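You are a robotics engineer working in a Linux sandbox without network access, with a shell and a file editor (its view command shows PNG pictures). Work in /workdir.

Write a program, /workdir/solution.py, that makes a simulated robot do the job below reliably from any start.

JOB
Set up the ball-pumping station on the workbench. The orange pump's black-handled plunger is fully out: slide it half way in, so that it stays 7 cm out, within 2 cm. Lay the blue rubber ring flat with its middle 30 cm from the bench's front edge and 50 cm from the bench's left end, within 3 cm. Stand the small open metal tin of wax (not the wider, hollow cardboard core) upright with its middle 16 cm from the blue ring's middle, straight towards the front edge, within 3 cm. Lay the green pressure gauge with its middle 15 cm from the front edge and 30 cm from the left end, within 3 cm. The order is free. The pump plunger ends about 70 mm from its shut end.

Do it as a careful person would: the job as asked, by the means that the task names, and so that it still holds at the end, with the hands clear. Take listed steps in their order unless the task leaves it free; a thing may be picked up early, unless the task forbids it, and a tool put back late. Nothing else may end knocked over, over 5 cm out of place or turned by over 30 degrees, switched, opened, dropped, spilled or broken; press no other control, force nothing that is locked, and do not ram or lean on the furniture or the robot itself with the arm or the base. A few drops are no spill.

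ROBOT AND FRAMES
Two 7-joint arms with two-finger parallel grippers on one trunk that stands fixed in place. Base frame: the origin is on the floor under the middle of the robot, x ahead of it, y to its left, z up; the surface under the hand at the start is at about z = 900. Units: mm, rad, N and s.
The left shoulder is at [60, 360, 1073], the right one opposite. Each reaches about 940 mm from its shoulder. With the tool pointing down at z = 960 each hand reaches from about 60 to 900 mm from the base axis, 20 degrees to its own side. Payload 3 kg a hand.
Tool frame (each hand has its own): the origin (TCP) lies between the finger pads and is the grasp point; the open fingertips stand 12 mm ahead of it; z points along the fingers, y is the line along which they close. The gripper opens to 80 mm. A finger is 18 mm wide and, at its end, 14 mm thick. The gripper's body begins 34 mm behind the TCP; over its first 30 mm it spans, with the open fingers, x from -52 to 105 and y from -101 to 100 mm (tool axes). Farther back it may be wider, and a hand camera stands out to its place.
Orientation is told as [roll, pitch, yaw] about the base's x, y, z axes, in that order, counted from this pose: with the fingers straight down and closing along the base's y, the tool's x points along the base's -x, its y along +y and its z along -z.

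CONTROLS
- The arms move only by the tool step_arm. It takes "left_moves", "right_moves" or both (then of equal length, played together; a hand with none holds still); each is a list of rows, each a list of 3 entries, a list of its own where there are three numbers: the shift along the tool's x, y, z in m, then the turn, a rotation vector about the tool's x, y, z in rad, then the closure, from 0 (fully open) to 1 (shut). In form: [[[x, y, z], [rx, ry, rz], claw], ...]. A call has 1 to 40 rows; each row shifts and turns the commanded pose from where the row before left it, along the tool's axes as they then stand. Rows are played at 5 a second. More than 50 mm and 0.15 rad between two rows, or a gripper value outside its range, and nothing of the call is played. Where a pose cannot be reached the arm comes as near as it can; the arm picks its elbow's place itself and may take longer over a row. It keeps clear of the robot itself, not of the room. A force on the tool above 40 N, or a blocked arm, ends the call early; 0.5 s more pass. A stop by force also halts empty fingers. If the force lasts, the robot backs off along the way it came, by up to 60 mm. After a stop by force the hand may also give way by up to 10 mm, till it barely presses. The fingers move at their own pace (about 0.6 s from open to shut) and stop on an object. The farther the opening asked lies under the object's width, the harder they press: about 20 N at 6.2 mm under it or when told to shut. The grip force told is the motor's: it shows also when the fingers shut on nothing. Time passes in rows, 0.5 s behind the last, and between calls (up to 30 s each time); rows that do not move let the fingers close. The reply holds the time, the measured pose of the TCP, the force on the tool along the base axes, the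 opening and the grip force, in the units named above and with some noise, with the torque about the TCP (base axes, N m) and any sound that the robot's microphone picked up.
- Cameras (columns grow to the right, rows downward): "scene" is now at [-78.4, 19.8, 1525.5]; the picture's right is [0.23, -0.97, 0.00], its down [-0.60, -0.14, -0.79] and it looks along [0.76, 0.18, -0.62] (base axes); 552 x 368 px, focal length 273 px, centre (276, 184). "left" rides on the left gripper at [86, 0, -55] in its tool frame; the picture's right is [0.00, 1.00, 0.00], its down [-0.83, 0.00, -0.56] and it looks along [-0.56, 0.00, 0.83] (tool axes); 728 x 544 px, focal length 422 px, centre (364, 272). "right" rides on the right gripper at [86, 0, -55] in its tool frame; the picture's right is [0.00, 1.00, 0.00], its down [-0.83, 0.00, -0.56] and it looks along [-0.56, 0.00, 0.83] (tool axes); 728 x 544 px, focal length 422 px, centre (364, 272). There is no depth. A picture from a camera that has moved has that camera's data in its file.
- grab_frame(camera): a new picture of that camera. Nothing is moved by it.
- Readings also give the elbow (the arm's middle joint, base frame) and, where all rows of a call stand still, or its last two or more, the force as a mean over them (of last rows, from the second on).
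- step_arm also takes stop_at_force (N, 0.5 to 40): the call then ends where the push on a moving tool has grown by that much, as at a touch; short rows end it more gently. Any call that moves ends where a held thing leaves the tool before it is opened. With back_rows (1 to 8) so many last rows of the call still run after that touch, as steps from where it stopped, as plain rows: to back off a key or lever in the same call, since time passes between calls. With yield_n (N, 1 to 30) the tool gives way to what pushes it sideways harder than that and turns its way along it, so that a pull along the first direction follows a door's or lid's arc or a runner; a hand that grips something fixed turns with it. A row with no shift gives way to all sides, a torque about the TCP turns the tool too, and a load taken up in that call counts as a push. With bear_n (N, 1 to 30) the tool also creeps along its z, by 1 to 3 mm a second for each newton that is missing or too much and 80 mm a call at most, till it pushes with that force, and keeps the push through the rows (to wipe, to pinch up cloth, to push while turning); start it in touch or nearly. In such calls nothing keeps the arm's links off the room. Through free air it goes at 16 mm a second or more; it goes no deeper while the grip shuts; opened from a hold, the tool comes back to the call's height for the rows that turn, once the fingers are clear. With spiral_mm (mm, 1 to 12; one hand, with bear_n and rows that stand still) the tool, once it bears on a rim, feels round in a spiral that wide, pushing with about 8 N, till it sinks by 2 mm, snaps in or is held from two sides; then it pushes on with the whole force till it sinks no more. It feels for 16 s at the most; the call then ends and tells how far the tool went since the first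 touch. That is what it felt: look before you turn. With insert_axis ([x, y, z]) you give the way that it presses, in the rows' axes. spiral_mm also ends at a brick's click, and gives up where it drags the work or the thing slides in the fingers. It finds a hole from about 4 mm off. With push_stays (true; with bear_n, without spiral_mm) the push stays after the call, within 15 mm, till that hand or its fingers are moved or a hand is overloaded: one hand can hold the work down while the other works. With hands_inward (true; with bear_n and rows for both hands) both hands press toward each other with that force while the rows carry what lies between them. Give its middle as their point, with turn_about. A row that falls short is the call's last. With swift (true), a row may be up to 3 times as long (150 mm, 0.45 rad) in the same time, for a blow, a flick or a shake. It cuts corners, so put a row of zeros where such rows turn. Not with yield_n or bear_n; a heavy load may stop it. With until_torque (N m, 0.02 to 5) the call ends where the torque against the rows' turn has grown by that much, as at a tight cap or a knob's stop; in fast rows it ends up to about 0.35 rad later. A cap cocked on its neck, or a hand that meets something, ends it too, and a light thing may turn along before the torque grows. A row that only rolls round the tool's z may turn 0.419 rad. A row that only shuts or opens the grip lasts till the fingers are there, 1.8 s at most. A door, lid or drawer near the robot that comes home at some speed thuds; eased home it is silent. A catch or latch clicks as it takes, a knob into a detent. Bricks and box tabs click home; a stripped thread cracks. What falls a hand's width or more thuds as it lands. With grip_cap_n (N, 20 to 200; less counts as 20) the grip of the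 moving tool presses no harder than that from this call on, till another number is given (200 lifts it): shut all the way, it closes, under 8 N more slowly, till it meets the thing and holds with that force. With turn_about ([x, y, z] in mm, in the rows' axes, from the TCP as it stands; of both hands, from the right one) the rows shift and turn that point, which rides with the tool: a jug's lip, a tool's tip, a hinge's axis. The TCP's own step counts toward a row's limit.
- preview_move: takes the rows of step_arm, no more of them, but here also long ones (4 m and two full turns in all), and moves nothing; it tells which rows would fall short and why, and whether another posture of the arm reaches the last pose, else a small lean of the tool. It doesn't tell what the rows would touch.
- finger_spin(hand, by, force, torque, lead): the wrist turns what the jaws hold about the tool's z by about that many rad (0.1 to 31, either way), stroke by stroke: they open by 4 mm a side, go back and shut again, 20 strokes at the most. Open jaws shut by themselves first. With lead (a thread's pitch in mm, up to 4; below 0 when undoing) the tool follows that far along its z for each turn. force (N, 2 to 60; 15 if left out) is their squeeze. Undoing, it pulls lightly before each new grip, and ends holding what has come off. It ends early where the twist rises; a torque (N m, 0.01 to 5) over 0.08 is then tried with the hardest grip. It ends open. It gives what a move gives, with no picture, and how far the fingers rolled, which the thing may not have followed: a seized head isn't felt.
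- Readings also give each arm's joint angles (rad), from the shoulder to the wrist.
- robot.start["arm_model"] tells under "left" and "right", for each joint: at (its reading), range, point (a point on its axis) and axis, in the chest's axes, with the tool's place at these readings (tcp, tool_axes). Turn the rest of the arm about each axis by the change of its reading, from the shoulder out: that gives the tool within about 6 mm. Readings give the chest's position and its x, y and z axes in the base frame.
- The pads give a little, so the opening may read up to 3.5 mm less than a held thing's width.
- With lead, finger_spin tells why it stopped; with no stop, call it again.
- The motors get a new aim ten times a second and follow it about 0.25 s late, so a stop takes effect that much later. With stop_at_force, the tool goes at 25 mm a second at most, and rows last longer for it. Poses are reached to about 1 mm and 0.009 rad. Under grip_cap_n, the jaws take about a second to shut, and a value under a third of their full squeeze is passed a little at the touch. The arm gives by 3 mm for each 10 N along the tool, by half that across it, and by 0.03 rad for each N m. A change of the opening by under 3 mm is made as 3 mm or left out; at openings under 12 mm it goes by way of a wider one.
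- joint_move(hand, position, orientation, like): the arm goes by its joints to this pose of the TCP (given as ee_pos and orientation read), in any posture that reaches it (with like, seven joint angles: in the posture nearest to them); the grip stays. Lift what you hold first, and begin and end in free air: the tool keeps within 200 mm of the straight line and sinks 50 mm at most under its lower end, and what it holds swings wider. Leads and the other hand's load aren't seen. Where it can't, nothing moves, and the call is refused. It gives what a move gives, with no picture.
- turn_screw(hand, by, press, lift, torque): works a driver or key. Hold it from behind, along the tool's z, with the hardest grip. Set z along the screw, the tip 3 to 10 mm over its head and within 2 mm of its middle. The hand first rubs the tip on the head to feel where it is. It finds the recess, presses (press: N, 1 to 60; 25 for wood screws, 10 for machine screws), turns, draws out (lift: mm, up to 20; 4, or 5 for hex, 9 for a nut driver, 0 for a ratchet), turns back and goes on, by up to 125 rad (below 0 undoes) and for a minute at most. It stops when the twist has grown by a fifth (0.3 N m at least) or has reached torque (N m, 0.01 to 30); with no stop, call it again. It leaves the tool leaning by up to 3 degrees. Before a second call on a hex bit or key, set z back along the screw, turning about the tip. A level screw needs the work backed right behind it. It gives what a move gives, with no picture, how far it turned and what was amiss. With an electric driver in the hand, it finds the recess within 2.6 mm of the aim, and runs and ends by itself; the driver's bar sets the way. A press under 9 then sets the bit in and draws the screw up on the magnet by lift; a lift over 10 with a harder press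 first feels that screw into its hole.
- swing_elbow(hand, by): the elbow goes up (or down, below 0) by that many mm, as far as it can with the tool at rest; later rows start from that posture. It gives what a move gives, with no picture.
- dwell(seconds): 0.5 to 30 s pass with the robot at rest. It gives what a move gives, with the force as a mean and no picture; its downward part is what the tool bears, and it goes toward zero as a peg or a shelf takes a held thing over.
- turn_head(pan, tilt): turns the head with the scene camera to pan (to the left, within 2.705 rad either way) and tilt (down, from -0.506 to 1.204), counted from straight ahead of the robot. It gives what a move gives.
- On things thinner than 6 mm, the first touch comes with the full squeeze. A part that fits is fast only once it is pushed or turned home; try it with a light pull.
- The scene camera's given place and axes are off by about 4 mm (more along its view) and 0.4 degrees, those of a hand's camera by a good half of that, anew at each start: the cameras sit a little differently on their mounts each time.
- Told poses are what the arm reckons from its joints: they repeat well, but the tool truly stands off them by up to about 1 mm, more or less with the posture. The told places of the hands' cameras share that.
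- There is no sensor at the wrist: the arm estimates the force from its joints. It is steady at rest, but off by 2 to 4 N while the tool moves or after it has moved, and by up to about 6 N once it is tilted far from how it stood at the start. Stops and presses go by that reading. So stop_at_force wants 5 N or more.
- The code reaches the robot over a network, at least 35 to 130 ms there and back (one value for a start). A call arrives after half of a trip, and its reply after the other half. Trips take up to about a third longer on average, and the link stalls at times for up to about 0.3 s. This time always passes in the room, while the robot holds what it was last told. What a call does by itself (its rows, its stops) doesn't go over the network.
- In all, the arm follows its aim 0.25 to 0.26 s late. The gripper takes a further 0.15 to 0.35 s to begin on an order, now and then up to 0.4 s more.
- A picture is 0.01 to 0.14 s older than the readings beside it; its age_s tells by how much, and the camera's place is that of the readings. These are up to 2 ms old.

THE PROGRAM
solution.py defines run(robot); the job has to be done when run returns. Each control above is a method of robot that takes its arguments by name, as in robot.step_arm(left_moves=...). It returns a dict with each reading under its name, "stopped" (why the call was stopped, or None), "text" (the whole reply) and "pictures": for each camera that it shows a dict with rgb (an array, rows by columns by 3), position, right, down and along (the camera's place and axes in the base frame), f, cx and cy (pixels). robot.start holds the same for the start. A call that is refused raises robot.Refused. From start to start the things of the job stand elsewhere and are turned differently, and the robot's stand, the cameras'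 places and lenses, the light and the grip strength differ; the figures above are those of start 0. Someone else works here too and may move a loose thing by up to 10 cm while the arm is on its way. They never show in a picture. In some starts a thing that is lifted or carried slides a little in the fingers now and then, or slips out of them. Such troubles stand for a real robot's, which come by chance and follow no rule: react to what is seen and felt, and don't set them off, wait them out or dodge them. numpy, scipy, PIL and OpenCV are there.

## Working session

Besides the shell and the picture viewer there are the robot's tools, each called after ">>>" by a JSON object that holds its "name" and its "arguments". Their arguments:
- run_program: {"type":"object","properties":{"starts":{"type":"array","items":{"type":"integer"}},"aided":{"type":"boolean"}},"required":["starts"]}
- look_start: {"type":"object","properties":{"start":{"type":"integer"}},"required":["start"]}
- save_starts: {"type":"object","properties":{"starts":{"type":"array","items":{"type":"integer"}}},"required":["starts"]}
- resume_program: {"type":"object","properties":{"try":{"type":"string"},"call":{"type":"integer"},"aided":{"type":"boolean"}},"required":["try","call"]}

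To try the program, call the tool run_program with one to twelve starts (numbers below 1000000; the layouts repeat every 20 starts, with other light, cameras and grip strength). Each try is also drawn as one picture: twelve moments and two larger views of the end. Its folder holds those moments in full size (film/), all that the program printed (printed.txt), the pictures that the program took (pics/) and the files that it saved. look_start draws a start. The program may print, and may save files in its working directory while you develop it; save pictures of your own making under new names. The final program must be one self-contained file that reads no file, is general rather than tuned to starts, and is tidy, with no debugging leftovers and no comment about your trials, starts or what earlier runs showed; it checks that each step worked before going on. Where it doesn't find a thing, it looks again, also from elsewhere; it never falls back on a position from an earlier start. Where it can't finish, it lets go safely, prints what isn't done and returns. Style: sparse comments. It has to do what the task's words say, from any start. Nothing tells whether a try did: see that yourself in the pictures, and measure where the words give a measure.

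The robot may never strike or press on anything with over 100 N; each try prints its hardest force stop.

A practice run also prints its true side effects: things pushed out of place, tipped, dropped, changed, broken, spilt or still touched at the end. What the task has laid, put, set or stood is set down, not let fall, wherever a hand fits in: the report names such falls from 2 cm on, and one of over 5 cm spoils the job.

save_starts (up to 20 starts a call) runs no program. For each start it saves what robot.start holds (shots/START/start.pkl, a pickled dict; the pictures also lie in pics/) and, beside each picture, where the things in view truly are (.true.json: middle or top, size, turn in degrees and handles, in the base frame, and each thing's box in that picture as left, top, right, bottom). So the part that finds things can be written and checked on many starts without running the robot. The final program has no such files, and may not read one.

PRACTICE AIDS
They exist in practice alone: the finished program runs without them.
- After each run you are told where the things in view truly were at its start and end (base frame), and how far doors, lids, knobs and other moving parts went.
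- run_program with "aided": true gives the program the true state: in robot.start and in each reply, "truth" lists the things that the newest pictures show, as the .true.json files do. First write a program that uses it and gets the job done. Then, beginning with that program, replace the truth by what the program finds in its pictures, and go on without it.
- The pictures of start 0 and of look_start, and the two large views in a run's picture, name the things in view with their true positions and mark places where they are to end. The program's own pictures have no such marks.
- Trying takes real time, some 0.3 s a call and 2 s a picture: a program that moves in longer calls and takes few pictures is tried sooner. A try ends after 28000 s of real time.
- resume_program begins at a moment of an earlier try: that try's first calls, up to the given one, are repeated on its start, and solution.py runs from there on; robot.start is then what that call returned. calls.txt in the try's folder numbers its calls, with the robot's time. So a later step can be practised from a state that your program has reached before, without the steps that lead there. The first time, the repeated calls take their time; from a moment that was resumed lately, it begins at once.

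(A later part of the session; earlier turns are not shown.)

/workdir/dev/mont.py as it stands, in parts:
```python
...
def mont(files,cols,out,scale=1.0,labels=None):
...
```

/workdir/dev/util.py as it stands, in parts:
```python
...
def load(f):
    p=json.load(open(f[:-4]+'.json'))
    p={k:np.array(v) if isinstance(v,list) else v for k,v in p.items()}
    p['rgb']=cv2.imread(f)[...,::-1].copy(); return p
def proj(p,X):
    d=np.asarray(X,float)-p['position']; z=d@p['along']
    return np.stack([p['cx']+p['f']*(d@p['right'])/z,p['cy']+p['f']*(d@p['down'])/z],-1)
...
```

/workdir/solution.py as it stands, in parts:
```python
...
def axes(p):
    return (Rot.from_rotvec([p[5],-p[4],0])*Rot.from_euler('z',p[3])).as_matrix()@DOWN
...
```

View /workdir/dev/a.png

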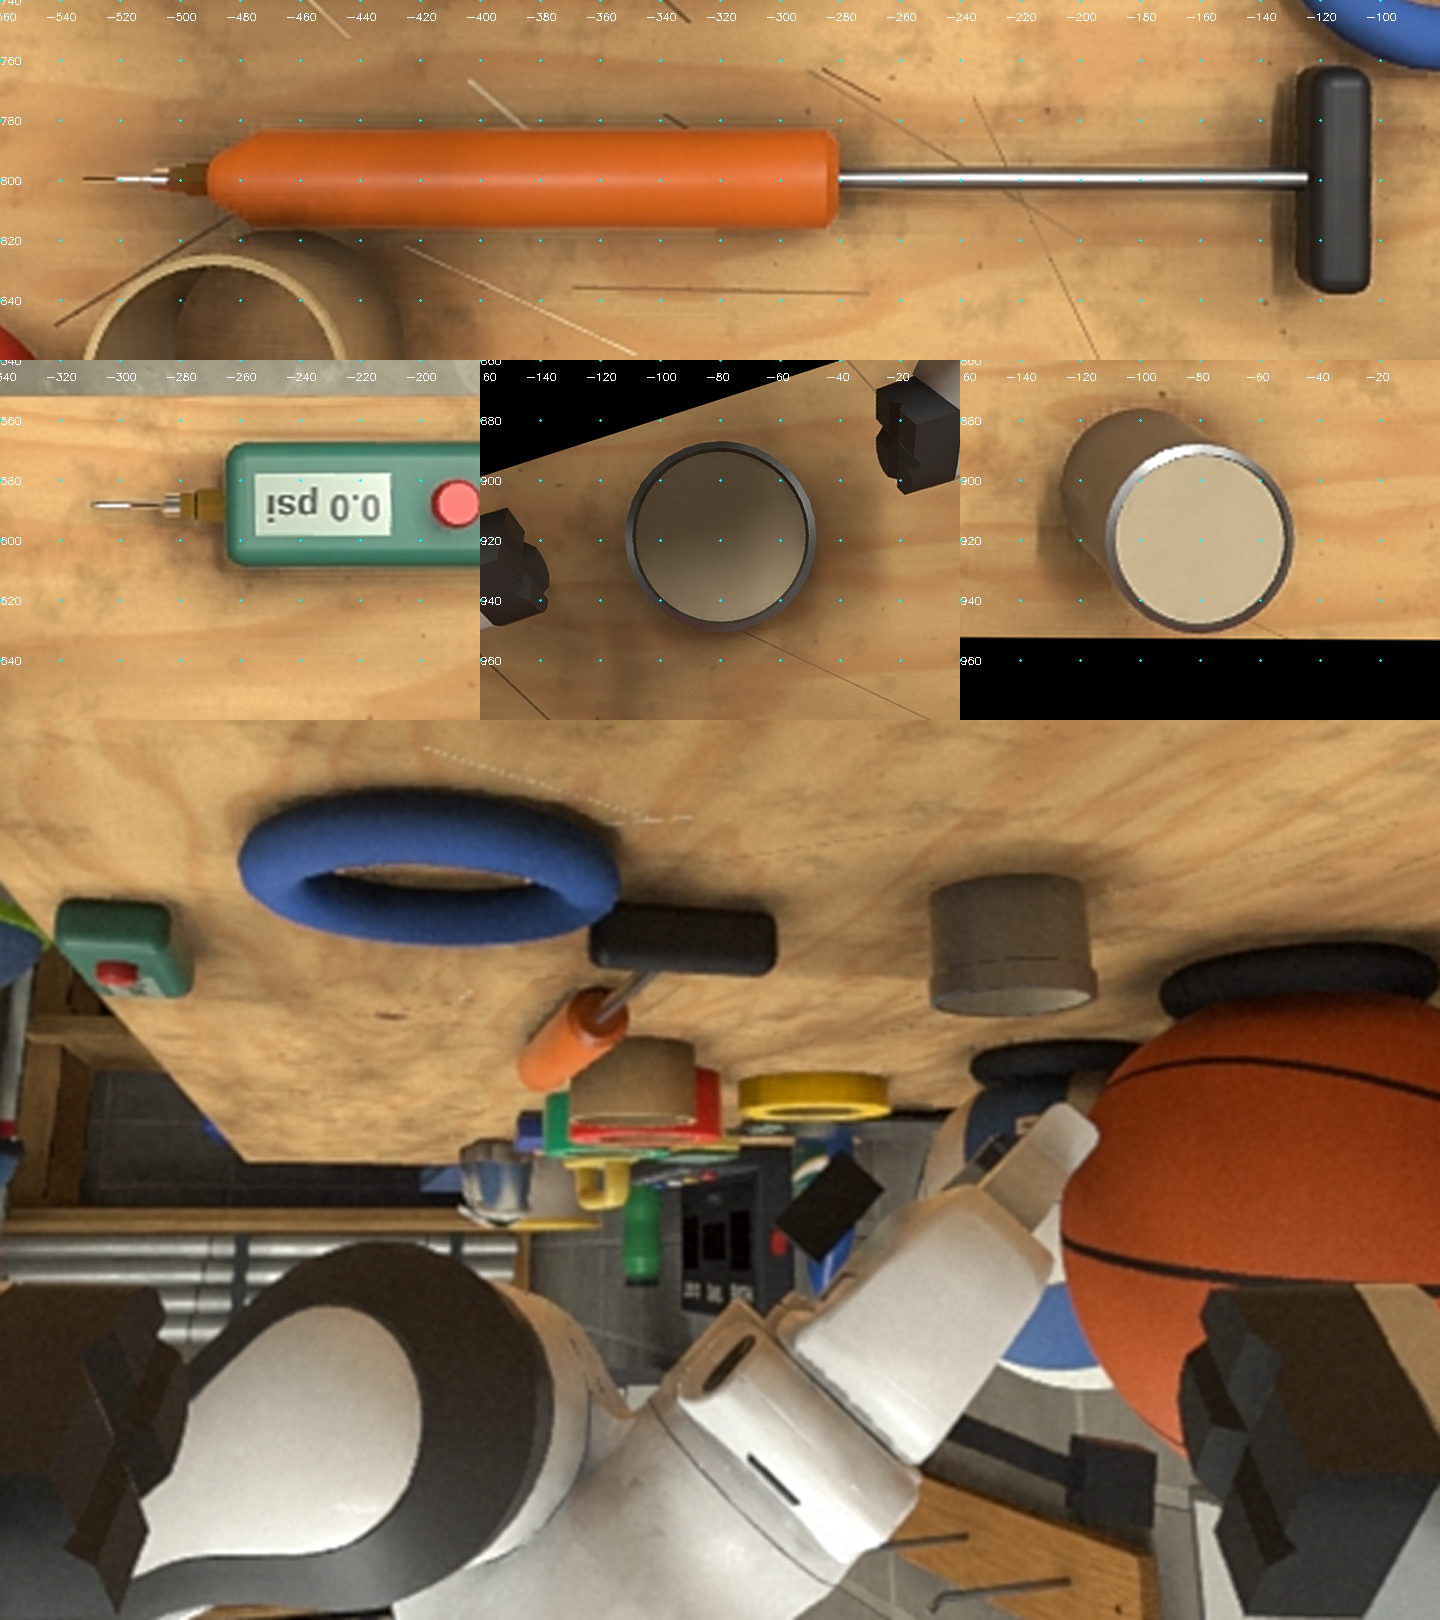

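```bash
cd /workdir; cat > dev/p1.py <<'E'
"""Sets up the ball-pumping station. Lengths are in mm and angles in rad, in the base frame.

A hand pose is (x, y, z, yaw, pitch); the fingers always close along a level line.
"""
from dataclasses import dataclass, replace
from itertools import product

import cv2
import numpy as np
from scipy.optimize import least_squares
from scipy.spatial.distance import cdist
from scipy.spatial.transform import Rotation

BENCH_Z = 900.0
RING_GOAL = (300.0, 500.0)  # from the front edge, from the left end
GAUGE_GOAL = (150.0, 300.0)
TIN_FROM_RING = 160.0
PLUNGER_GOAL = 70.0
PLACE_TOLERANCE = 30.0
PLUNGER_TOLERANCE = 20.0

RING_RADIUS = 52.0
TIN_RADIUS = 30.0
TIN_TOP = 41.0
GAUGE_BODY = 15.0  # the needle draws the gauge's middle this far off its body's
PUMP_SHUT = 129.0  # barrel's middle to handle's middle, with the plunger shut
PUMP_STROKE = 140.0


# ---------------------------------------------------------------- geometry

def wrap(angle):
    return (angle + np.pi) % (2 * np.pi) - np.pi


def heading(angle):
    return np.array([np.cos(angle), np.sin(angle)])


def bearing(vector):
    return np.arctan2(vector[1], vector[0])


def distance(a, b):
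    return float(np.linalg.norm(np.subtract(a, b)))


def about_z(angle):
    c, s = heading(angle)
    return np.array([[c, -s, 0], [s, c, 0], [0, 0, 1]])


def span(low, high, step):
    return np.linspace(low, high, int(np.ceil(abs(high - low) / step)) + 1)


def grid(*axes):
    return np.array(list(product(*axes)), float)


def hoop(radius, heights, thickness):
    return np.array([[*radius * heading(a), z, thickness]
                     for a in span(0, 2 * np.pi, 8 / radius) for z in heights])


# Things are unions of spheres (x, y, z, radius): the body, and thin parts of another colour.
BODIES = {
    "ring": hoop(RING_RADIUS, [11], 11),
    "gauge": grid(GAUGE_BODY + span(-43, 43, 6), span(-14, 14, 7), [7, 15], [7]),
    "tin": hoop(22, [10, 22, 34], 10),
    "barrel": grid(span(-88, 89, 6), [0], [16.5], [16.5]),
    "handle": grid([0], span(-28, 28, 5), [16.5], [12]),
}
THIN_PARTS = {
    "gauge": grid(GAUGE_BODY + span(-92, -50, 6), [0], [11], [5]),
    "barrel": grid(span(-142, -105, 6), [0], [16.5], [5]),
    "handle": grid(span(-164, -12, 6), [0], [16.5], [4]),
}


@dataclass
class Thing:
    kind: str
    xy: np.ndarray
    angle: float = 0.0
    lift: float = 0.0

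    def spheres(self, body_only=False):
        own = BODIES[self.kind]
        if self.kind in THIN_PARTS and not body_only:
            own = np.vstack([own, THIN_PARTS[self.kind]])
        centres = own[:, :3] @ about_z(self.angle).T + [*self.xy, BENCH_Z + self.lift]
        return np.column_stack([centres, own[:, 3]])

    def along(self, offset):
        return self.xy + offset * heading(self.angle)


@dataclass
class Bench:
    corner: np.ndarray  # front left
    angle: float  # of the way from the front edge to the back

    def point(self, from_front, from_left):
        return self.corner + about_z(self.angle)[:2, :2] @ [from_front, -from_left]

    def margin(self, xy):
        return np.min((xy - self.corner) @ about_z(self.angle)[:2, :2] * [1, -1], axis=-1)


def plunger_out(barrel, handle):
    return float((handle.xy - barrel.xy) @ heading(barrel.angle)) - PUMP_SHUT


def finger_points(opening, side, grow=0.0):
    """Points on one finger in the tool frame; it thickens from its tip to the palm."""
    return np.array([[x, side * (opening / 2 + y), z]
                     for z in span(-40, 12 + grow, 7)
                     for y in (-grow, grow + np.interp(z, [-34, -4, 12], [27, 16, 14]))
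                     for x in (-9 - grow, 0, 9 + grow)])


# ---------------------------------------------------------------- vision

WOOD_RGB = np.array([210.0, 160.0, 100.0])
CAMERA_AT = np.array([86.0, 0.0, -55.0])
CAMERA_AXES = np.array([[0, 1, 0], [-0.826, 0, -0.563], [-0.563, 0, 0.826]])


def disc(radius):
    return cv2.getStructuringElement(cv2.MORPH_ELLIPSE, (2 * radius + 1,) * 2)


class View:
    """A hand camera's picture, with its colours balanced on the bench's wood."""

    def __init__(self, picture, opening):
        self.origin = np.asarray(picture["position"], float)
        self.axes = np.array([picture[key] for key in ("right", "down", "along")], float)
        self.focal = picture["f"]
        self.centre = np.array([picture["cx"], picture["cy"]]) - 0.5
        rgb = cv2.GaussianBlur(np.asarray(picture["rgb"], np.float32), (0, 0), 0.8)

        free = np.zeros(rgb.shape[:2], np.uint8)
        free[1:-1, 1:-1] = 1
        for side in (-1, 1):
            finger = self._pixels((finger_points(opening, side, 5) - CAMERA_AT) @ CAMERA_AXES.T)
            cv2.fillConvexPoly(free, cv2.convexHull(finger.astype(np.int32)), 0)
        self.free = free > 0
        self.inner = cv2.erode(free, disc(3)) > 0

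        hue, sat, val = cv2.split(cv2.cvtColor(rgb, cv2.COLOR_RGB2HSV))
        wood = self.free & (hue > 24) & (hue < 50) & (sat > 0.28) & (val > 60)
        if wood.mean() > 0.03:
            lit = wood & (val >= np.median(val[wood]))
            rgb = rgb * (WOOD_RGB / np.median(rgb[lit], axis=0)).astype(np.float32)
        self.rgb = rgb
        hue, sat, val = cv2.split(cv2.cvtColor(rgb, cv2.COLOR_RGB2HSV))
        self.masks = {
            "wood": (hue > 20) & (hue < 46) & (sat > 0.36) & (val > 50),
            "ring": (hue > 200) & (hue < 250) & (sat > 0.25),
            "gauge": (hue > 95) & (hue < 195) & (sat > 0.2),
            "button": ((hue < 14) | (hue > 340)) & (sat > 0.3),
            "barrel": (hue > 10) & (hue < 27) & (sat > 0.62 + 0.02 * np.maximum(hue - 20, 0)),
            "handle": val * (1 + 1.6 * sat) < 125,
        }

    def _pixels(self, local):
        return self.centre + self.focal * local[..., :2] / np.maximum(local[..., 2:], 1)

    def project(self, points):
        return self._pixels((points - self.origin) @ self.axes.T)

    def rays(self, pixels):
        rays = np.column_stack([pixels - self.centre, np.full(len(pixels), self.focal)]) @ self.axes
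        return rays / np.linalg.norm(rays, axis=1, keepdims=True)

    def on_plane(self, pixels, height):
        rays = self.rays(pixels)
        reach = (BENCH_Z + height - self.origin[2]) / np.minimum(rays[:, 2:], -0.05)
        return self.origin[:2] + reach * rays[:, :2]

    def sample(self, mask, points):
        column, row = np.round(self.project(points)).astype(int).T
        return (mask & self.free)[row.clip(0, mask.shape[0] - 1), column.clip(0, mask.shape[1] - 1)]

    def blobs(self, colour, with_holes=False):
        """Yields each patch of a colour, with the pixels of its outline that nothing cuts off."""
        mask = (self.masks[colour] & self.free).astype(np.uint8)
        mask = cv2.morphologyEx(mask, cv2.MORPH_CLOSE, disc(1))
        count, labels, stats, _ = cv2.connectedComponentsWithStats(mask)
        for label in range(1, count):
            if stats[label, cv2.CC_STAT_AREA] < 200:
                continue
            patch = (labels == label).astype(np.uint8)
            mode = cv2.RETR_LIST if with_holes else cv2.RETR_EXTERNAL
            contours = cv2.findContours(patch, mode, cv2.CHAIN_APPROX_NONE)[0]
            cv2.drawContours(patch, contours, -1, 1, cv2.FILLED)
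            outline = np.vstack(contours)[:, 0]
            outline = outline[self.inner[outline[:, 1], outline[:, 0]]]
            if len(outline) >= 50:
                yield patch > 0, outline


def fit_outline(view, guess, outline):
    """Moves the thing until the outline's rays graze it; also gives the share that do."""
    rays = view.rays(outline[::1 + len(outline) // 150])

    def gaps(state):
        spheres = replace(guess, xy=state[:2], angle=state[2]).spheres(body_only=True)
        offsets = spheres[:, :3] - view.origin
        squared = (offsets ** 2).sum(axis=1) - (rays @ offsets.T) ** 2
        return (np.sqrt(np.maximum(squared, 0)) - spheres[:, 3]).min(axis=1)

    fit = least_squares(gaps, [*guess.xy, guess.angle], loss="cauchy", f_scale=2.0,
                        x_scale=[1, 1, 0.02], max_nfev=40)
    return replace(guess, xy=fit.x[:2], angle=fit.x[2]), np.mean(np.abs(fit.fun) < 3.5)


def find_by_outline(view, kind):
    """All patches that have this kind's colour, shape and size, the best first."""
    found = []
    length = np.ptp(BODIES[kind][:, :2], axis=0).max() + 2 * BODIES[kind][0, 3]
    for patch, outline in view.blobs(kind, with_holes=kind == "ring"):
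        flat = view.on_plane(outline, BODIES[kind][:, 2].mean())
        middle, sides, degrees = cv2.minAreaRect(flat.astype(np.float32))
        if not 0.6 * length < max(sides) < 1.5 * length:
            continue
        across = (sides[0] < sides[1]) != (kind == "handle")
        guess = Thing(kind, np.array(middle), np.radians(degrees) + across * np.pi / 2)
        thing, grazing = fit_outline(view, guess, outline)
        centres = thing.spheres(body_only=True)[:, :3]
        in_sight = view.sample(view.free, centres).mean()
        covered = view.sample(patch, centres).mean()
        if grazing > 0.6 and in_sight > 0.65 and covered > 0.85 * in_sight:
            found.append((grazing * covered, thing))
    return [thing for _, thing in sorted(found, key=lambda pair: -pair[0])]


def find_ring(view):
    return find_by_outline(view, "ring")[:1]


def find_gauge(view):
    """The red button tells the gauge from other green things, and its two ends apart."""
    for gauge in find_by_outline(view, "gauge"):
        turned = Thing("gauge", gauge.along(2 * GAUGE_BODY), gauge.angle + np.pi)
        for option in (gauge, turned):
            button = [*option.along(GAUGE_BODY + 25), BENCH_Z + 26]
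            points = button + grid(span(-5, 5, 2), span(-5, 5, 2), [0])
            if view.sample(view.masks["button"], points).mean() > 0.3:
                return [option]
    return []


def find_handle(view, barrel):
    for handle in find_by_outline(view, "handle"):
        aside = (handle.xy - barrel.xy) @ heading(barrel.angle + np.pi / 2)
        square = abs(np.sin(handle.angle - barrel.angle)) < 0.35
        if square and abs(aside) < 20 and -15 < plunger_out(barrel, handle) < PUMP_STROKE + 25:
            return handle
    return None


def find_pump(view):
    for barrel in find_by_outline(view, "barrel"):
        for angle in (barrel.angle, barrel.angle + np.pi):
            handle = find_handle(view, replace(barrel, angle=angle))
            if handle:
                axis = bearing(handle.xy - barrel.xy)
                return [replace(barrel, angle=axis), replace(handle, angle=axis)]
    return []


def find_tin(view):
    """Looks, in the plane of the tin's top, for a round rim that is filled with pale, even wax."""
    steps = np.arange(-600.0, 600.0)
    xs, ys = view.origin[0] + steps, view.origin[1] + steps
    plane = np.stack(np.broadcast_arrays(xs[:, None], ys, BENCH_Z + TIN_TOP), axis=-1)
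    pixels = view.project(plane).clip(-9, 9999).astype(np.float32)
    top = np.log(8 + cv2.remap(view.rgb, pixels, None, cv2.INTER_LINEAR))
    seen = cv2.remap(view.inner.astype(np.uint8), pixels, None, cv2.INTER_NEAREST)

    shade = cv2.GaussianBlur(top[..., 0], (0, 0), 0.8)
    slope = np.gradient(shade, axis=0) + 1j * np.gradient(shade, axis=1)
    edges = seen * slope ** 2 / (np.abs(slope) ** 2 + 0.03 ** 2)
    half = 48
    offsets = np.add.outer(np.arange(-half, half + 1), 1j * np.arange(-half, half + 1))
    radii = np.abs(offsets)
    rim = np.exp(-((radii - TIN_RADIUS) / 2.5) ** 2)
    pattern = rim / rim.sum() * np.exp(2j * np.angle(offsets))
    roundness = sum(cv2.filter2D(np.float32(part(edges)), -1, np.float32(part(pattern)))
                    for part in (np.real, np.imag))[half:-half, half:-half].copy()

    for _ in range(5):
        _, score, _, (column, row) = cv2.minMaxLoc(roundness)
        if score < 0.35:
            break
        cv2.circle(roundness, (column, row), 15, 0, cv2.FILLED)
        window = np.s_[row:row + 2 * half + 1, column:column + 2 * half + 1]
        paleness = top[window][..., 2] - top[window][..., 0]
        wax = paleness[(radii < TIN_RADIUS - 7) & (seen[window] > 0)]
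        around = paleness[(radii > TIN_RADIUS + 6) & (seen[window] > 0)]
        DEBUG.append((round(score,2), xs[row + half].round(), ys[column + half].round(), len(wax), round(float(np.median(wax) - np.median(around)),2), round(float(wax.std()),3)))  #DBG
        if len(wax) > 1000 and np.median(wax) - np.median(around) > 0.15 and wax.std() < 0.12:
            return [Thing("tin", np.array([xs[row + half], ys[column + half]]))]
    return []


FINDERS = {"ring": find_ring, "gauge": find_gauge, "tin": find_tin, "barrel": find_pump}


def find_bench(view):
    """Fits a square corner to the outline of the wood; None unless both edges are in sight."""
    patches = list(view.blobs("wood"))
    if not patches:
        return None
    patch, outline = max(patches, key=lambda blob: blob[0].sum())
    points = view.on_plane(outline, 0)
    inside = np.median(view.on_plane(np.argwhere(patch)[::50, ::-1], 0), axis=0)

    def edge(outward):
        offsets = (points - inside) @ heading(outward)
        counts, bins = np.histogram(offsets, np.arange(20, 900, 1.5))
        peak = bins[np.convolve(counts, [1, 1, 1], "same").argmax()] + 0.75
        return points[np.abs(offsets - peak) < 2.5]

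    front, left = max(((edge(a + np.pi), edge(a + np.pi / 2)) for a in span(-0.6, 0.6, 0.005)),
                      key=lambda edges: len(edges[0]) + len(edges[1]))
    if len(front) < 200 or len(left) < 80:
        return None
    spread = np.vstack([front - front.mean(axis=0), (left - left.mean(axis=0)) @ [[0, 1], [-1, 0]]])
    angle = -np.arctan(np.polyfit(spread[:, 1], spread[:, 0], 1)[0])
    back, leftward = heading(angle), heading(angle + np.pi / 2)
    return Bench(np.mean(front @ back) * back + np.mean(left @ leftward) * leftward, angle)

DEBUG = []  #DBG
E
cat > dev/test_shots.py <<'E'
import sys,glob,json,time; sys.path.insert(0,'/workdir')
import numpy as np
from dev.util import load
import dev.p1 as S
np.set_printoptions(suppress=True,precision=1,legacy='1.25')
for d in sorted(glob.glob('shots/*'),key=lambda s:int(s.split('/')[1])):
    for cam in sys.argv[1:]:
        f=f'{d}/pics/000_{cam}.png'
        T={}
        for t in json.load(open(f[:-4]+'.true.json'))['things']:
            if t['name']=='ball ring' and t['centre'][0]>950: continue
            T[t['name']]=t
        t0=time.time();v=S.View(load(f),80); out=[]; S.DEBUG.clear()
        for k,n,off in [('ring','ball ring',0),('gauge','pressure gauge',7.5),('tin','open wax tin',0),('barrel','ball pump',20)]:
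            r=S.FINDERS[k](v)
            if not r: out.append(f'{k} --'+('(box)' if 'box' in T.get(n,{}) else '')); continue
            e=r[0].xy-np.array(T[n]['centre'][:2])-[0,off] if n in T else r[0].xy
            out.append(f'{k} {e}'+(f' {np.degrees(S.wrap(r[0].angle)):.0f}' if k in('gauge','barrel') else '')+(f' out {S.plunger_out(*r):.0f}' if k=='barrel' else ''))
        print(d[6:],cam[0],' | '.join(out),[(a[0],)+a[3:] for a in S.DEBUG],f'{time.time()-t0:.1f}s')
E
python3 dev/test_shots.py right
```

```text
0 r ring [2.5 1.5] | gauge [ 4.  -0.8] 90 | tin --(box) | barrel --(box) [(0.68, 1649, -1.42, 0.035), (0.38, 1649, -1.35, 0.043)] 0.6s
1 r ring [-0.5 -0.4] | gauge [ 2.2 -0.8] 90 | tin [-0.2  1.1] | barrel --(box) [(0.6, 1649, -1.35, 0.031), (0.4, 1076, 0.37, 0.004)] 0.4s
2 r ring [-0.9 -1.8] | gauge [ 0.7 -0.6] 87 | tin [-3.7 -0.7] | barrel -- [(0.63, 1649, -1.36, 0.031), (0.61, 1649, 0.37, 0.006)] 0.4s
3 r ring [2. 3.] | gauge [5.9 0.1] 90 | tin --(box) | barrel [2.6 3.2] 90 out 139 [(0.6, 1649, -1.42, 0.045), (0.4, 1649, -1.38, 0.047), (0.38, 1649, -1.39, 0.054)] 0.4s
4 r ring [2.2 5.8] | gauge [5.5 1. ] 90 | tin -- | barrel --(box) [(0.72, 1649, -1.43, 0.046), (0.38, 1649, -1.36, 0.103)] 0.5s
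5 r ring [1.4 1.6] | gauge [ 0.9 -1.8] 90 | tin [5.6 2.6] | barrel --(box) [(0.54, 1649, -1.4, 0.034), (0.44, 1182, 0.39, 0.004)] 0.4s
6 r ring [0.1 0.7] | gauge [2.7 0.1] 89 | tin [4.1 0.8] | barrel [-1.   2.2] 90 out 137 [(0.58, 1649, -1.4, 0.034), (0.45, 1283, 0.4, 0.005)] 0.4s
7 r ring [-0.6  3. ] | gauge [1.4 1.4] 90 | tin --(box) | barrel [1.5 1. ] 90 out 140 [(0.6, 1649, -1.41, 0.032), (0.42, 1649, -1.41, 0.031)] 0.5s
8 r ring [ 1.9 -0.2] | gauge [ 3.  -0.9] 90 | tin [5.5 1. ] | barrel --(box) [(0.74, 1649, 0.39, 0.003)] 0.4s
9 r ring [ 1.1 -3. ] | gauge [ 1.9 -2.4] 90 | tin --(box) | barrel [ 1.4 -0.7] 90 out 137 [(0.57, 1649, -1.39, 0.036), (0.43, 1649, -1.36, 0.045), (0.36, 1649, -1.35, 0.052)] 0.4s
10 r ring [0.  0.9] | gauge [ 4.8 -5.7] 87 | tin [3.3 0.6] | barrel --(box) [(0.68, 1649, 0.38, 0.005)] 0.4s
11 r ring [ 2.6 -3.5] | gauge --(box) | tin [ 1.4 -4.8] | barrel [0.1 1.4] 90 out 134 [(0.78, 1649, 0.38, 0.004)] 0.5s
12 r ring [ 4.1 -0.8] | gauge [ 6.5 -4.4] 90 | tin [8.7 0. ] | barrel [ 4.9 -0.7] 90 out 138 [(0.76, 1649, 0.38, 0.003)] 0.4s
13 r ring [-2.  -2.9] | gauge [-0.9 -4.5] 89 | tin --(box) | barrel [-2.5 -2.3] 90 out 138 [(0.55, 1649, -1.4, 0.036), (0.48, 1649, -1.41, 0.034)] 0.4s
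14 r ring [ 1.9 -0.5] | gauge --(box) | tin --(box) | barrel [0.7 7.5] 90 out 132 [(0.63, 1649, -1.42, 0.034), (0.44, 1649, -1.4, 0.035), (0.38, 618, 0.39, 0.003), (0.36, 1649, -1.31, 0.051), (0.35, 1649, -1.27, 0.121)] 0.5s
15 r ring [ 1.4 -2.7] | gauge [ 2.2 -2.3] 90 | tin --(box) | barrel [1.3 1.3] 90 out 135 [(0.71, 1649, -1.41, 0.036), (0.38, 1649, -1.34, 0.061), (0.36, 1649, -1.36, 0.108)] 0.4s
16 r ring [ 0.8 -3. ] | gauge --(box) | tin [-0.2 -3.3] | barrel [-1.6 -0. ] 90 out 135 [(0.61, 1649, -1.42, 0.035), (0.44, 1149, 0.38, 0.005)] 0.4s
17 r ring [-0.  -1.5] | gauge [ 4.4 -2.9] 91 | tin --(box) | barrel [1.7 3.5] 91 out 135 [(0.59, 1649, -1.42, 0.033), (0.36, 701, 0.36, 0.005)] 0.4s
18 r ring [4.5 6.7] | gauge [ 7.9 -1.3] 90 | tin --(box) | barrel [5.1 4.2] 90 out 141 [(0.59, 1649, -1.39, 0.032), (0.4, 1649, -1.35, 0.03)] 0.4s
19 r ring [-2.1  1.4] | gauge -- | tin [ 229.4 -295.7] | barrel [-3.1  1.6] 89 out 138 [(0.56, 1649, -1.36, 0.034), (0.46, 1649, -1.36, 0.033), (0.43, 1649, 0.86, 0.058)] 0.5s
```

>>> {"name": "save_starts", "arguments": {"starts": [20,21,22,23,24,25,26,27,28,29,30,31,32,33,34,35,36,37,38,39]}}

```text
shots/20: start.pkl, pics/000_scene.true.json, pics/000_right.true.json, pics/000_left.true.json
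shots/21: start.pkl, pics/000_scene.true.json, pics/000_right.true.json, pics/000_left.true.json
shots/22: start.pkl, pics/000_scene.true.json, pics/000_right.true.json, pics/000_left.true.json
shots/23: start.pkl, pics/000_scene.true.json, pics/000_right.true.json, pics/000_left.true.json
shots/24: start.pkl, pics/000_scene.true.json, pics/000_right.true.json, pics/000_left.true.json
shots/25: start.pkl, pics/000_scene.true.json, pics/000_right.true.json, pics/000_left.true.json
shots/26: start.pkl, pics/000_scene.true.json, pics/000_right.true.json, pics/000_left.true.json
shots/27: start.pkl, pics/000_scene.true.json, pics/000_right.true.json, pics/000_left.true.json
shots/28: start.pkl, pics/000_scene.true.json, pics/000_right.true.json, pics/000_left.true.json
shots/29: start.pkl, pics/000_scene.true.json, pics/000_right.true.json, pics/000_left.true.json
shots/30: start.pkl, pics/000_scene.true.json, pics/000_right.true.json, pics/000_left.true.json
shots/31: start.pkl, pics/000_scene.true.json, pics/000_right.true.json, pics/000_left.true.json
shots/32: start.pkl, pics/000_scene.true.json, pics/000_right.true.json, pics/000_left.true.json
shots/33: start.pkl, pics/000_scene.true.json, pics/000_right.true.json, pics/000_left.true.json
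shots/34: start.pkl, pics/000_scene.true.json, pics/000_right.true.json, pics/000_left.true.json
shots/35: start.pkl, pics/000_scene.true.json, pics/000_right.true.json, pics/000_left.true.json
shots/36: start.pkl, pics/000_scene.true.json, pics/000_right.true.json, pics/000_left.true.json
shots/37: start.pkl, pics/000_scene.true.json, pics/000_right.true.json, pics/000_left.true.json
shots/38: start.pkl, pics/000_scene.true.json, pics/000_right.true.json, pics/000_left.true.json
shots/39: start.pkl, pics/000_scene.true.json, pics/000_right.true.json, pics/000_left.true.json
```

```bash
cd /workdir; cat > dev/masks.py <<'E'
import sys; sys.path.insert(0,'/workdir')
import numpy as np,cv2
from dev.util import load
from dev.mont import mont
import dev.p1 as S
ims=[]
for f in sys.argv[1:]:
    v=S.View(load(f),80); S.DEBUG.clear()
    im=(v.rgb.clip(0,255)[...,::-1]*0.6).astype(np.uint8)
    for k,c in dict(ring=(255,0,0),gauge=(0,255,0),button=(255,0,255),barrel=(0,255,255),handle=(255,255,0)).items(): im[v.masks[k]]=c
    im[~v.free]//=3
    for k,fn in S.FINDERS.items():
        for t in fn(v):
            print(f,t.kind,t.xy.round(1),round(t.angle,2))
            for u in v.project(t.spheres(True)[:,:3]): cv2.circle(im,tuple(int(x) for x in u.round()),1,(0,0,255),-1)
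    print([tuple(float(x) for x in d) for d in S.DEBUG], S.find_bench(v))
    ims.append(im)
mont(ims,2,'dev/a.png',1 if len(ims)<5 else 0.7)
E
python3 dev/masks.py shots/14/pics/000_right.png shots/5/pics/000_right.png shots/11/pics/000_right.png runs/004_start8/pics/028_right.png; python3 -c "
from dev.util import load
import dev.p1 as S
for f in ['003','006','010']: print(S.find_bench(S.View(load(f'runs/004_start8/pics/{f}_left.png'),80)))"
```

```text
shots/14/pics/000_right.png ring [627.9 -94.5] 0.52
shots/14/pics/000_right.png barrel [ 750.7 -377.5] 1.58
shots/14/pics/000_right.png handle [ 749.2 -116.7] 1.58
[(0.63, 609.0, -108.0, 1649.0, -1.42, 0.034), (0.44, 623.0, -102.0, 1649.0, -1.4, 0.035), (0.38, 870.0, -79.0, 618.0, 0.39, 0.003), (0.36, 622.0, -117.0, 1649.0, -1.31, 0.051), (0.35, 610.0, -93.0, 1649.0, -1.27, 0.121)] None
shots/5/pics/000_right.png ring [631.4  71.6] 0.75
shots/5/pics/000_right.png gauge [ 515.9 -357.3] 1.58
shots/5/pics/000_right.png tin [875.6  72.6] 0.0
[(0.54, 605.0, 60.0, 1649.0, -1.4, 0.034), (0.44, 876.0, 73.0, 1182.0, 0.39, 0.004)] None
shots/11/pics/000_right.png ring [ 635.6 -150.5] 1.55
shots/11/pics/000_right.png tin [ 871.4 -134.8] 0.0
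shots/11/pics/000_right.png barrel [ 750.1 -433.6] 1.57
shots/11/pics/000_right.png handle [ 750.5 -170.1] 1.57
[(0.78, 871.0, -135.0, 1649.0, 0.38, 0.004)] None
runs/004_start8/pics/028_right.png tin [917.7 -80.2] 0.0
[(0.75, 918.0, -80.0, 1649.0, 0.27, 0.04)] None
Bench(corner=array([546.90989321, 648.38875086]), angle=np.float64(-0.0033245080377889953))
Bench(corner=array([547.38711793, 648.37949823]), angle=np.float64(-0.0036168163667984047))
Bench(corner=array([552.83064233, 647.1459474 ]), angle=np.float64(-0.004145670628565066))
```

View /workdir/dev/a.png

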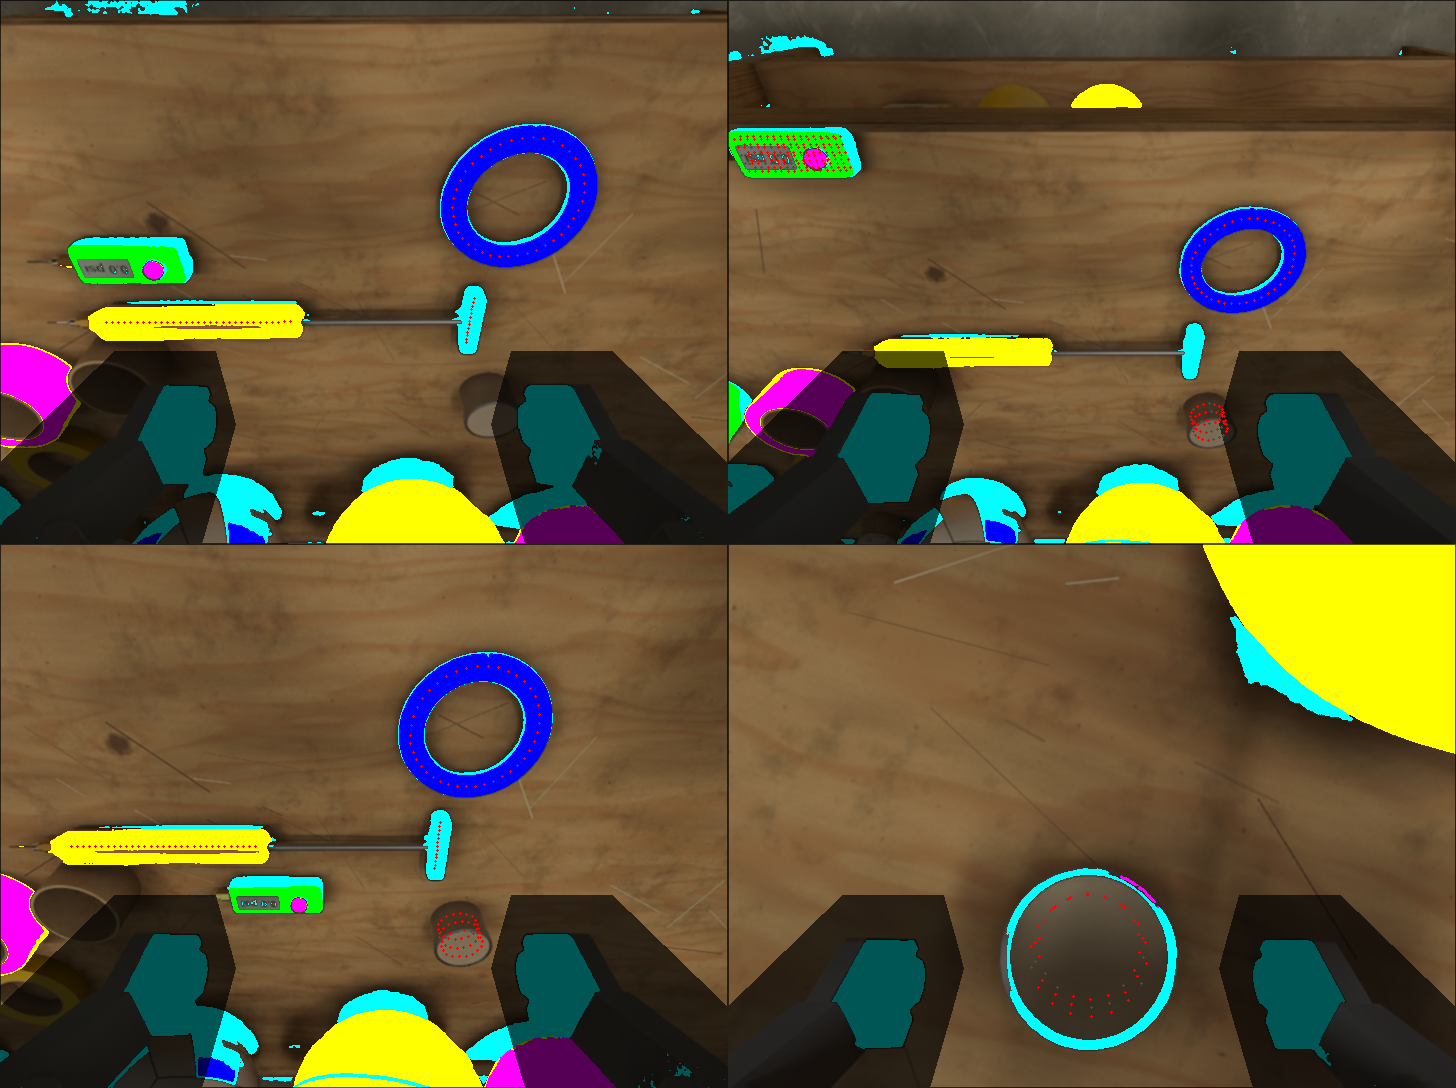

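```bash
cd /workdir; python3 - <<'E'
s=open('dev/p1.py').read()
s=s.replace("finger_points(opening, side, 5)","finger_points(opening, side, 3)")
a=s.index("    def blobs(self"); b=s.index("def fit_outline")
s=s[:a]+'''    def blobs(self, colour):
        """Yields each patch of a colour, with the pixels of its outline that nothing cuts off."""
        mask = (self.masks[colour] & self.free).astype(np.uint8)
        mask = cv2.morphologyEx(mask, cv2.MORPH_CLOSE, disc(1))
        mask = cv2.morphologyEx(mask, cv2.MORPH_OPEN, disc(4 if colour == "handle" else 1))
        count, labels, stats, _ = cv2.connectedComponentsWithStats(mask)
        for label in range(1, count):
            if stats[label, cv2.CC_STAT_AREA] < 200:
                continue
            patch = (labels == label).astype(np.uint8)
            if colour in ("gauge", "barrel"):
                cv2.fillConvexPoly(patch, cv2.convexHull(cv2.findNonZero(patch)), 1)
            outline = np.vstack(cv2.findContours(patch, cv2.RETR_LIST, cv2.CHAIN_APPROX_NONE)[0])[:, 0]
            outline = outline[self.inner[outline[:, 1], outline[:, 0]]]
            if len(outline) >= 50:
                yield patch > 0, outline


'''+s[b:]
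s=s.replace('view.blobs(kind, with_holes=kind == "ring")','view.blobs(kind)')
s=s.replace('''"handle": val * (1 + 1.6 * sat) < 125,
        }
''','''"handle": val * (1 + 1.6 * sat) < 125,
        }
        self.masks["handle"] &= ~((self.masks["ring"] | self.masks["gauge"]) & (sat > 0.35))
''')
s=s.replace("np.median(wax) - np.median(around) > 0.15 and wax.std() < 0.12","0.15 < np.median(wax) - np.median(around) < 0.6 and wax.std() < 0.08")
open('dev/p1.py','w').write(s)
E
sed -i 's/\[(a\[0\],)+a\[3:\] for a in S.DEBUG\]/[(a[0],)+a[3:] for a in S.DEBUG if a[4]>-0.5]/' dev/test_shots.py
python3 dev/test_shots.py right
```

```text
0 r ring [2.  1.4] | gauge [ 3.4 -0.8] 90 | tin --(box) | barrel --(box) [] 0.7s
1 r ring [-0.5 -0.4] | gauge [ 2.1 -0.7] 90 | tin [-0.2  1.1] | barrel --(box) [(0.48, 1539, 0.37, 0.005)] 0.4s
2 r ring [-0.9 -1.8] | gauge [ 1.  -2.1] 93 | tin [-3.7 -0.7] | barrel -- [(0.61, 1649, 0.37, 0.006)] 0.3s
3 r ring [2. 3.] | gauge [5.7 0.4] 90 | tin --(box) | barrel [2.4 2.9] 90 out 139 [(0.43, 996, 0.4, 0.006)] 0.4s
4 r ring [2.2 5.8] | gauge [5.4 1. ] 90 | tin -- | barrel --(box) [] 0.4s
5 r ring [1.4 1.6] | gauge [ 1.  -1.5] 90 | tin [5.6 2.6] | barrel [1.  2.4] 90 out 139 [(0.54, 1596, 0.39, 0.004)] 0.4s
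6 r ring [0.1 0.7] | gauge [2.3 0.1] 89 | tin [4.1 0.8] | barrel [-1.8  3. ] 90 out 137 [(0.54, 1620, 0.4, 0.005)] 0.4s
7 r ring [-0.6  2.9] | gauge [1.  1.4] 89 | tin --(box) | barrel [1.4 0.9] 90 out 141 [] 0.4s
8 r ring [ 1.9 -0.2] | gauge [ 2.8 -0.9] 90 | tin [5.5 1. ] | barrel --(box) [(0.74, 1649, 0.39, 0.003)] 0.4s
9 r ring [ 1.1 -3. ] | gauge [ 1.9 -2.5] 90 | tin --(box) | barrel [ 1.4 -0.7] 90 out 137 [] 0.4s
10 r ring [0.  0.9] | gauge [ 1.7 -4.6] 95 | tin [3.3 0.6] | barrel --(box) [(0.68, 1649, 0.38, 0.005)] 0.4s
11 r ring [ 2.6 -3.5] | gauge --(box) | tin [ 1.4 -3.8] | barrel [0.3 1.2] 90 out 135 [(0.78, 1649, 0.38, 0.004)] 0.5s
12 r ring [ 4.1 -0.8] | gauge [ 5.7 -3.7] 91 | tin [8.7 0. ] | barrel [ 4.5 -0.5] 90 out 138 [(0.76, 1649, 0.38, 0.003)] 0.4s
13 r ring [-2.  -2.9] | gauge [-1.4 -4.4] 90 | tin --(box) | barrel [-2.5 -2.4] 90 out 138 [(0.35, 610, 0.37, 0.008)] 0.4s
14 r ring [ 1.9 -0.5] | gauge [5.7 5.1] 91 | tin [-1.4  1. ] | barrel [0.4 7.3] 90 out 133 [(0.46, 1109, 0.39, 0.004)] 0.4s
15 r ring [ 1.4 -2.7] | gauge [ 2. -2.] 90 | tin --(box) | barrel [1.6 0.9] 90 out 136 [] 0.4s
16 r ring [ 0.9 -3. ] | gauge [ 0.1 -3.1] 86 | tin [-0.2 -4.3] | barrel [-1.4 -0.1] 89 out 135 [(0.54, 1641, 0.38, 0.005)] 0.5s
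17 r ring [-0.  -1.5] | gauge [ 4.2 -2.6] 90 | tin [-0.7  0.1] | barrel [1.8 3.3] 91 out 135 [(0.45, 1299, 0.36, 0.005)] 0.4s
18 r ring [4.5 6.7] | gauge [ 7.8 -1.4] 90 | tin --(box) | barrel [5.4 4.4] 90 out 140 [(0.36, 802, 0.13, 0.017)] 0.4s
19 r ring [-2.1  1.4] | gauge -- | tin [-2.6  0.3] | barrel [-3.   1.1] 90 out 139 [(0.52, 1540, 0.34, 0.003)] 0.4s
20 r ring [-1.  -2.2] | gauge [ 3.5 -1.1] 90 | tin --(box) | barrel --(box) [] 0.4s
21 r ring [ 2.9 -0.3] | gauge [1.3 1.1] 90 | tin --(box) | barrel [1.6 2.7] 90 out 136 [] 0.4s
22 r ring [ 0.4 -1.1] | gauge [ 2.5 -0.6] 91 | tin [1.6 0. ] | barrel [-2.3  3.9] 90 out 134 [(0.7, 1649, 0.4, 0.004)] 0.5s
23 r ring [-3.7  2.4] | gauge [-2.5 -0.6] 91 | tin [-1.3  2.7] | barrel [-4.3  1.8] 90 out 140 [(0.43, 1358, 0.38, 0.004)] 0.4s
24 r ring [3.1 1.4] | gauge [ 4.2 -0.5] 91 | tin --(box) | barrel [1.7 4.5] 90 out 136 [(0.44, 932, 0.39, 0.003)] 0.4s
25 r ring [1.8 3. ] | gauge --(box) | tin --(box) | barrel [2.9 0.2] 90 out 142 [(0.38, 811, 0.38, 0.004)] 0.4s
26 r ring [ 4.9 -2.3] | gauge [ 6.3 -1.7] 90 | tin [ 6.4 -2.6] | barrel [4.3 0.6] 90 out 135 [(0.76, 1649, 0.37, 0.003)] 0.4s
27 r ring [2.8 2.9] | gauge [4.4 0.5] 90 | tin --(box) | barrel --(box) [] 0.4s
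28 r ring [-1.6  1.1] | gauge [-0.1  0. ] 90 | tin --(box) | barrel [-1.7  2.2] 90 out 139 [(0.39, 991, 0.39, 0.005)] 0.4s
29 r ring [ 2.2 -3.5] | gauge [ 4.1 -2.1] 89 | tin --(box) | barrel [0.8 1.2] 90 out 135 [] 0.4s
30 r ring [ 1.6 -1.8] | gauge [ 4.9 -6.8] 89 | tin [ 5.3 -0.3] | barrel [ 2.9 -2.6] 90 out 140 [(0.71, 1649, 0.38, 0.004)] 0.4s
31 r ring [ 3.3 -1.4] | gauge [8.4 0.1] 93 | tin --(box) | barrel [0.5 2.5] 90 out 135 [] 0.4s
32 r ring [-0.7 -4.4] | gauge --(box) | tin [-4.9 -4.2] | barrel [-3.7  3.1] 90 out 134 [(0.53, 1649, 0.38, 0.004)] 0.5s
33 r ring [1.7 1.6] | gauge [4.4 0.6] 90 | tin --(box) | barrel [0.1 4.9] 90 out 136 [(0.38, 949, 0.39, 0.003)] 0.4s
34 r ring [1.7 2.8] | gauge [ 5.2 -3.1] 93 | tin -- | barrel --(box) [] 0.4s
35 r ring [0.3 3.1] | gauge --(box) | tin --(box) | barrel [0.6 5.9] 90 out 137 [(0.39, 1649, -0.38, 0.078)] 0.4s
36 r ring [ 4.3 -1.5] | gauge [ 3.5 -3.5] 90 | tin --(box) | barrel [ 1.9 -0.7] 89 out 138 [(0.46, 1649, -0.29, 0.093), (0.36, 712, 0.35, 0.006)] 0.4s
37 r ring [4.7 1.4] | gauge [5.9 0.1] 90 | tin [7.8 1.7] | barrel [3.5 2.8] 90 out 139 [(0.77, 1649, 0.37, 0.004)] 0.4s
38 r ring [ 4.5 -1. ] | gauge [ 7.3 -2.5] 92 | tin [ 6.5 -0.7] | barrel [4.5 2.1] 90 out 136 [(0.74, 1649, 0.39, 0.004)] 0.4s
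39 r ring [0.2 0. ] | gauge --(box) | tin --(box) | barrel [-0.2  3.5] 90 out 137 [(0.37, 867, 0.39, 0.002), (0.37, 1649, 0.63, 0.454)] 0.4s
```

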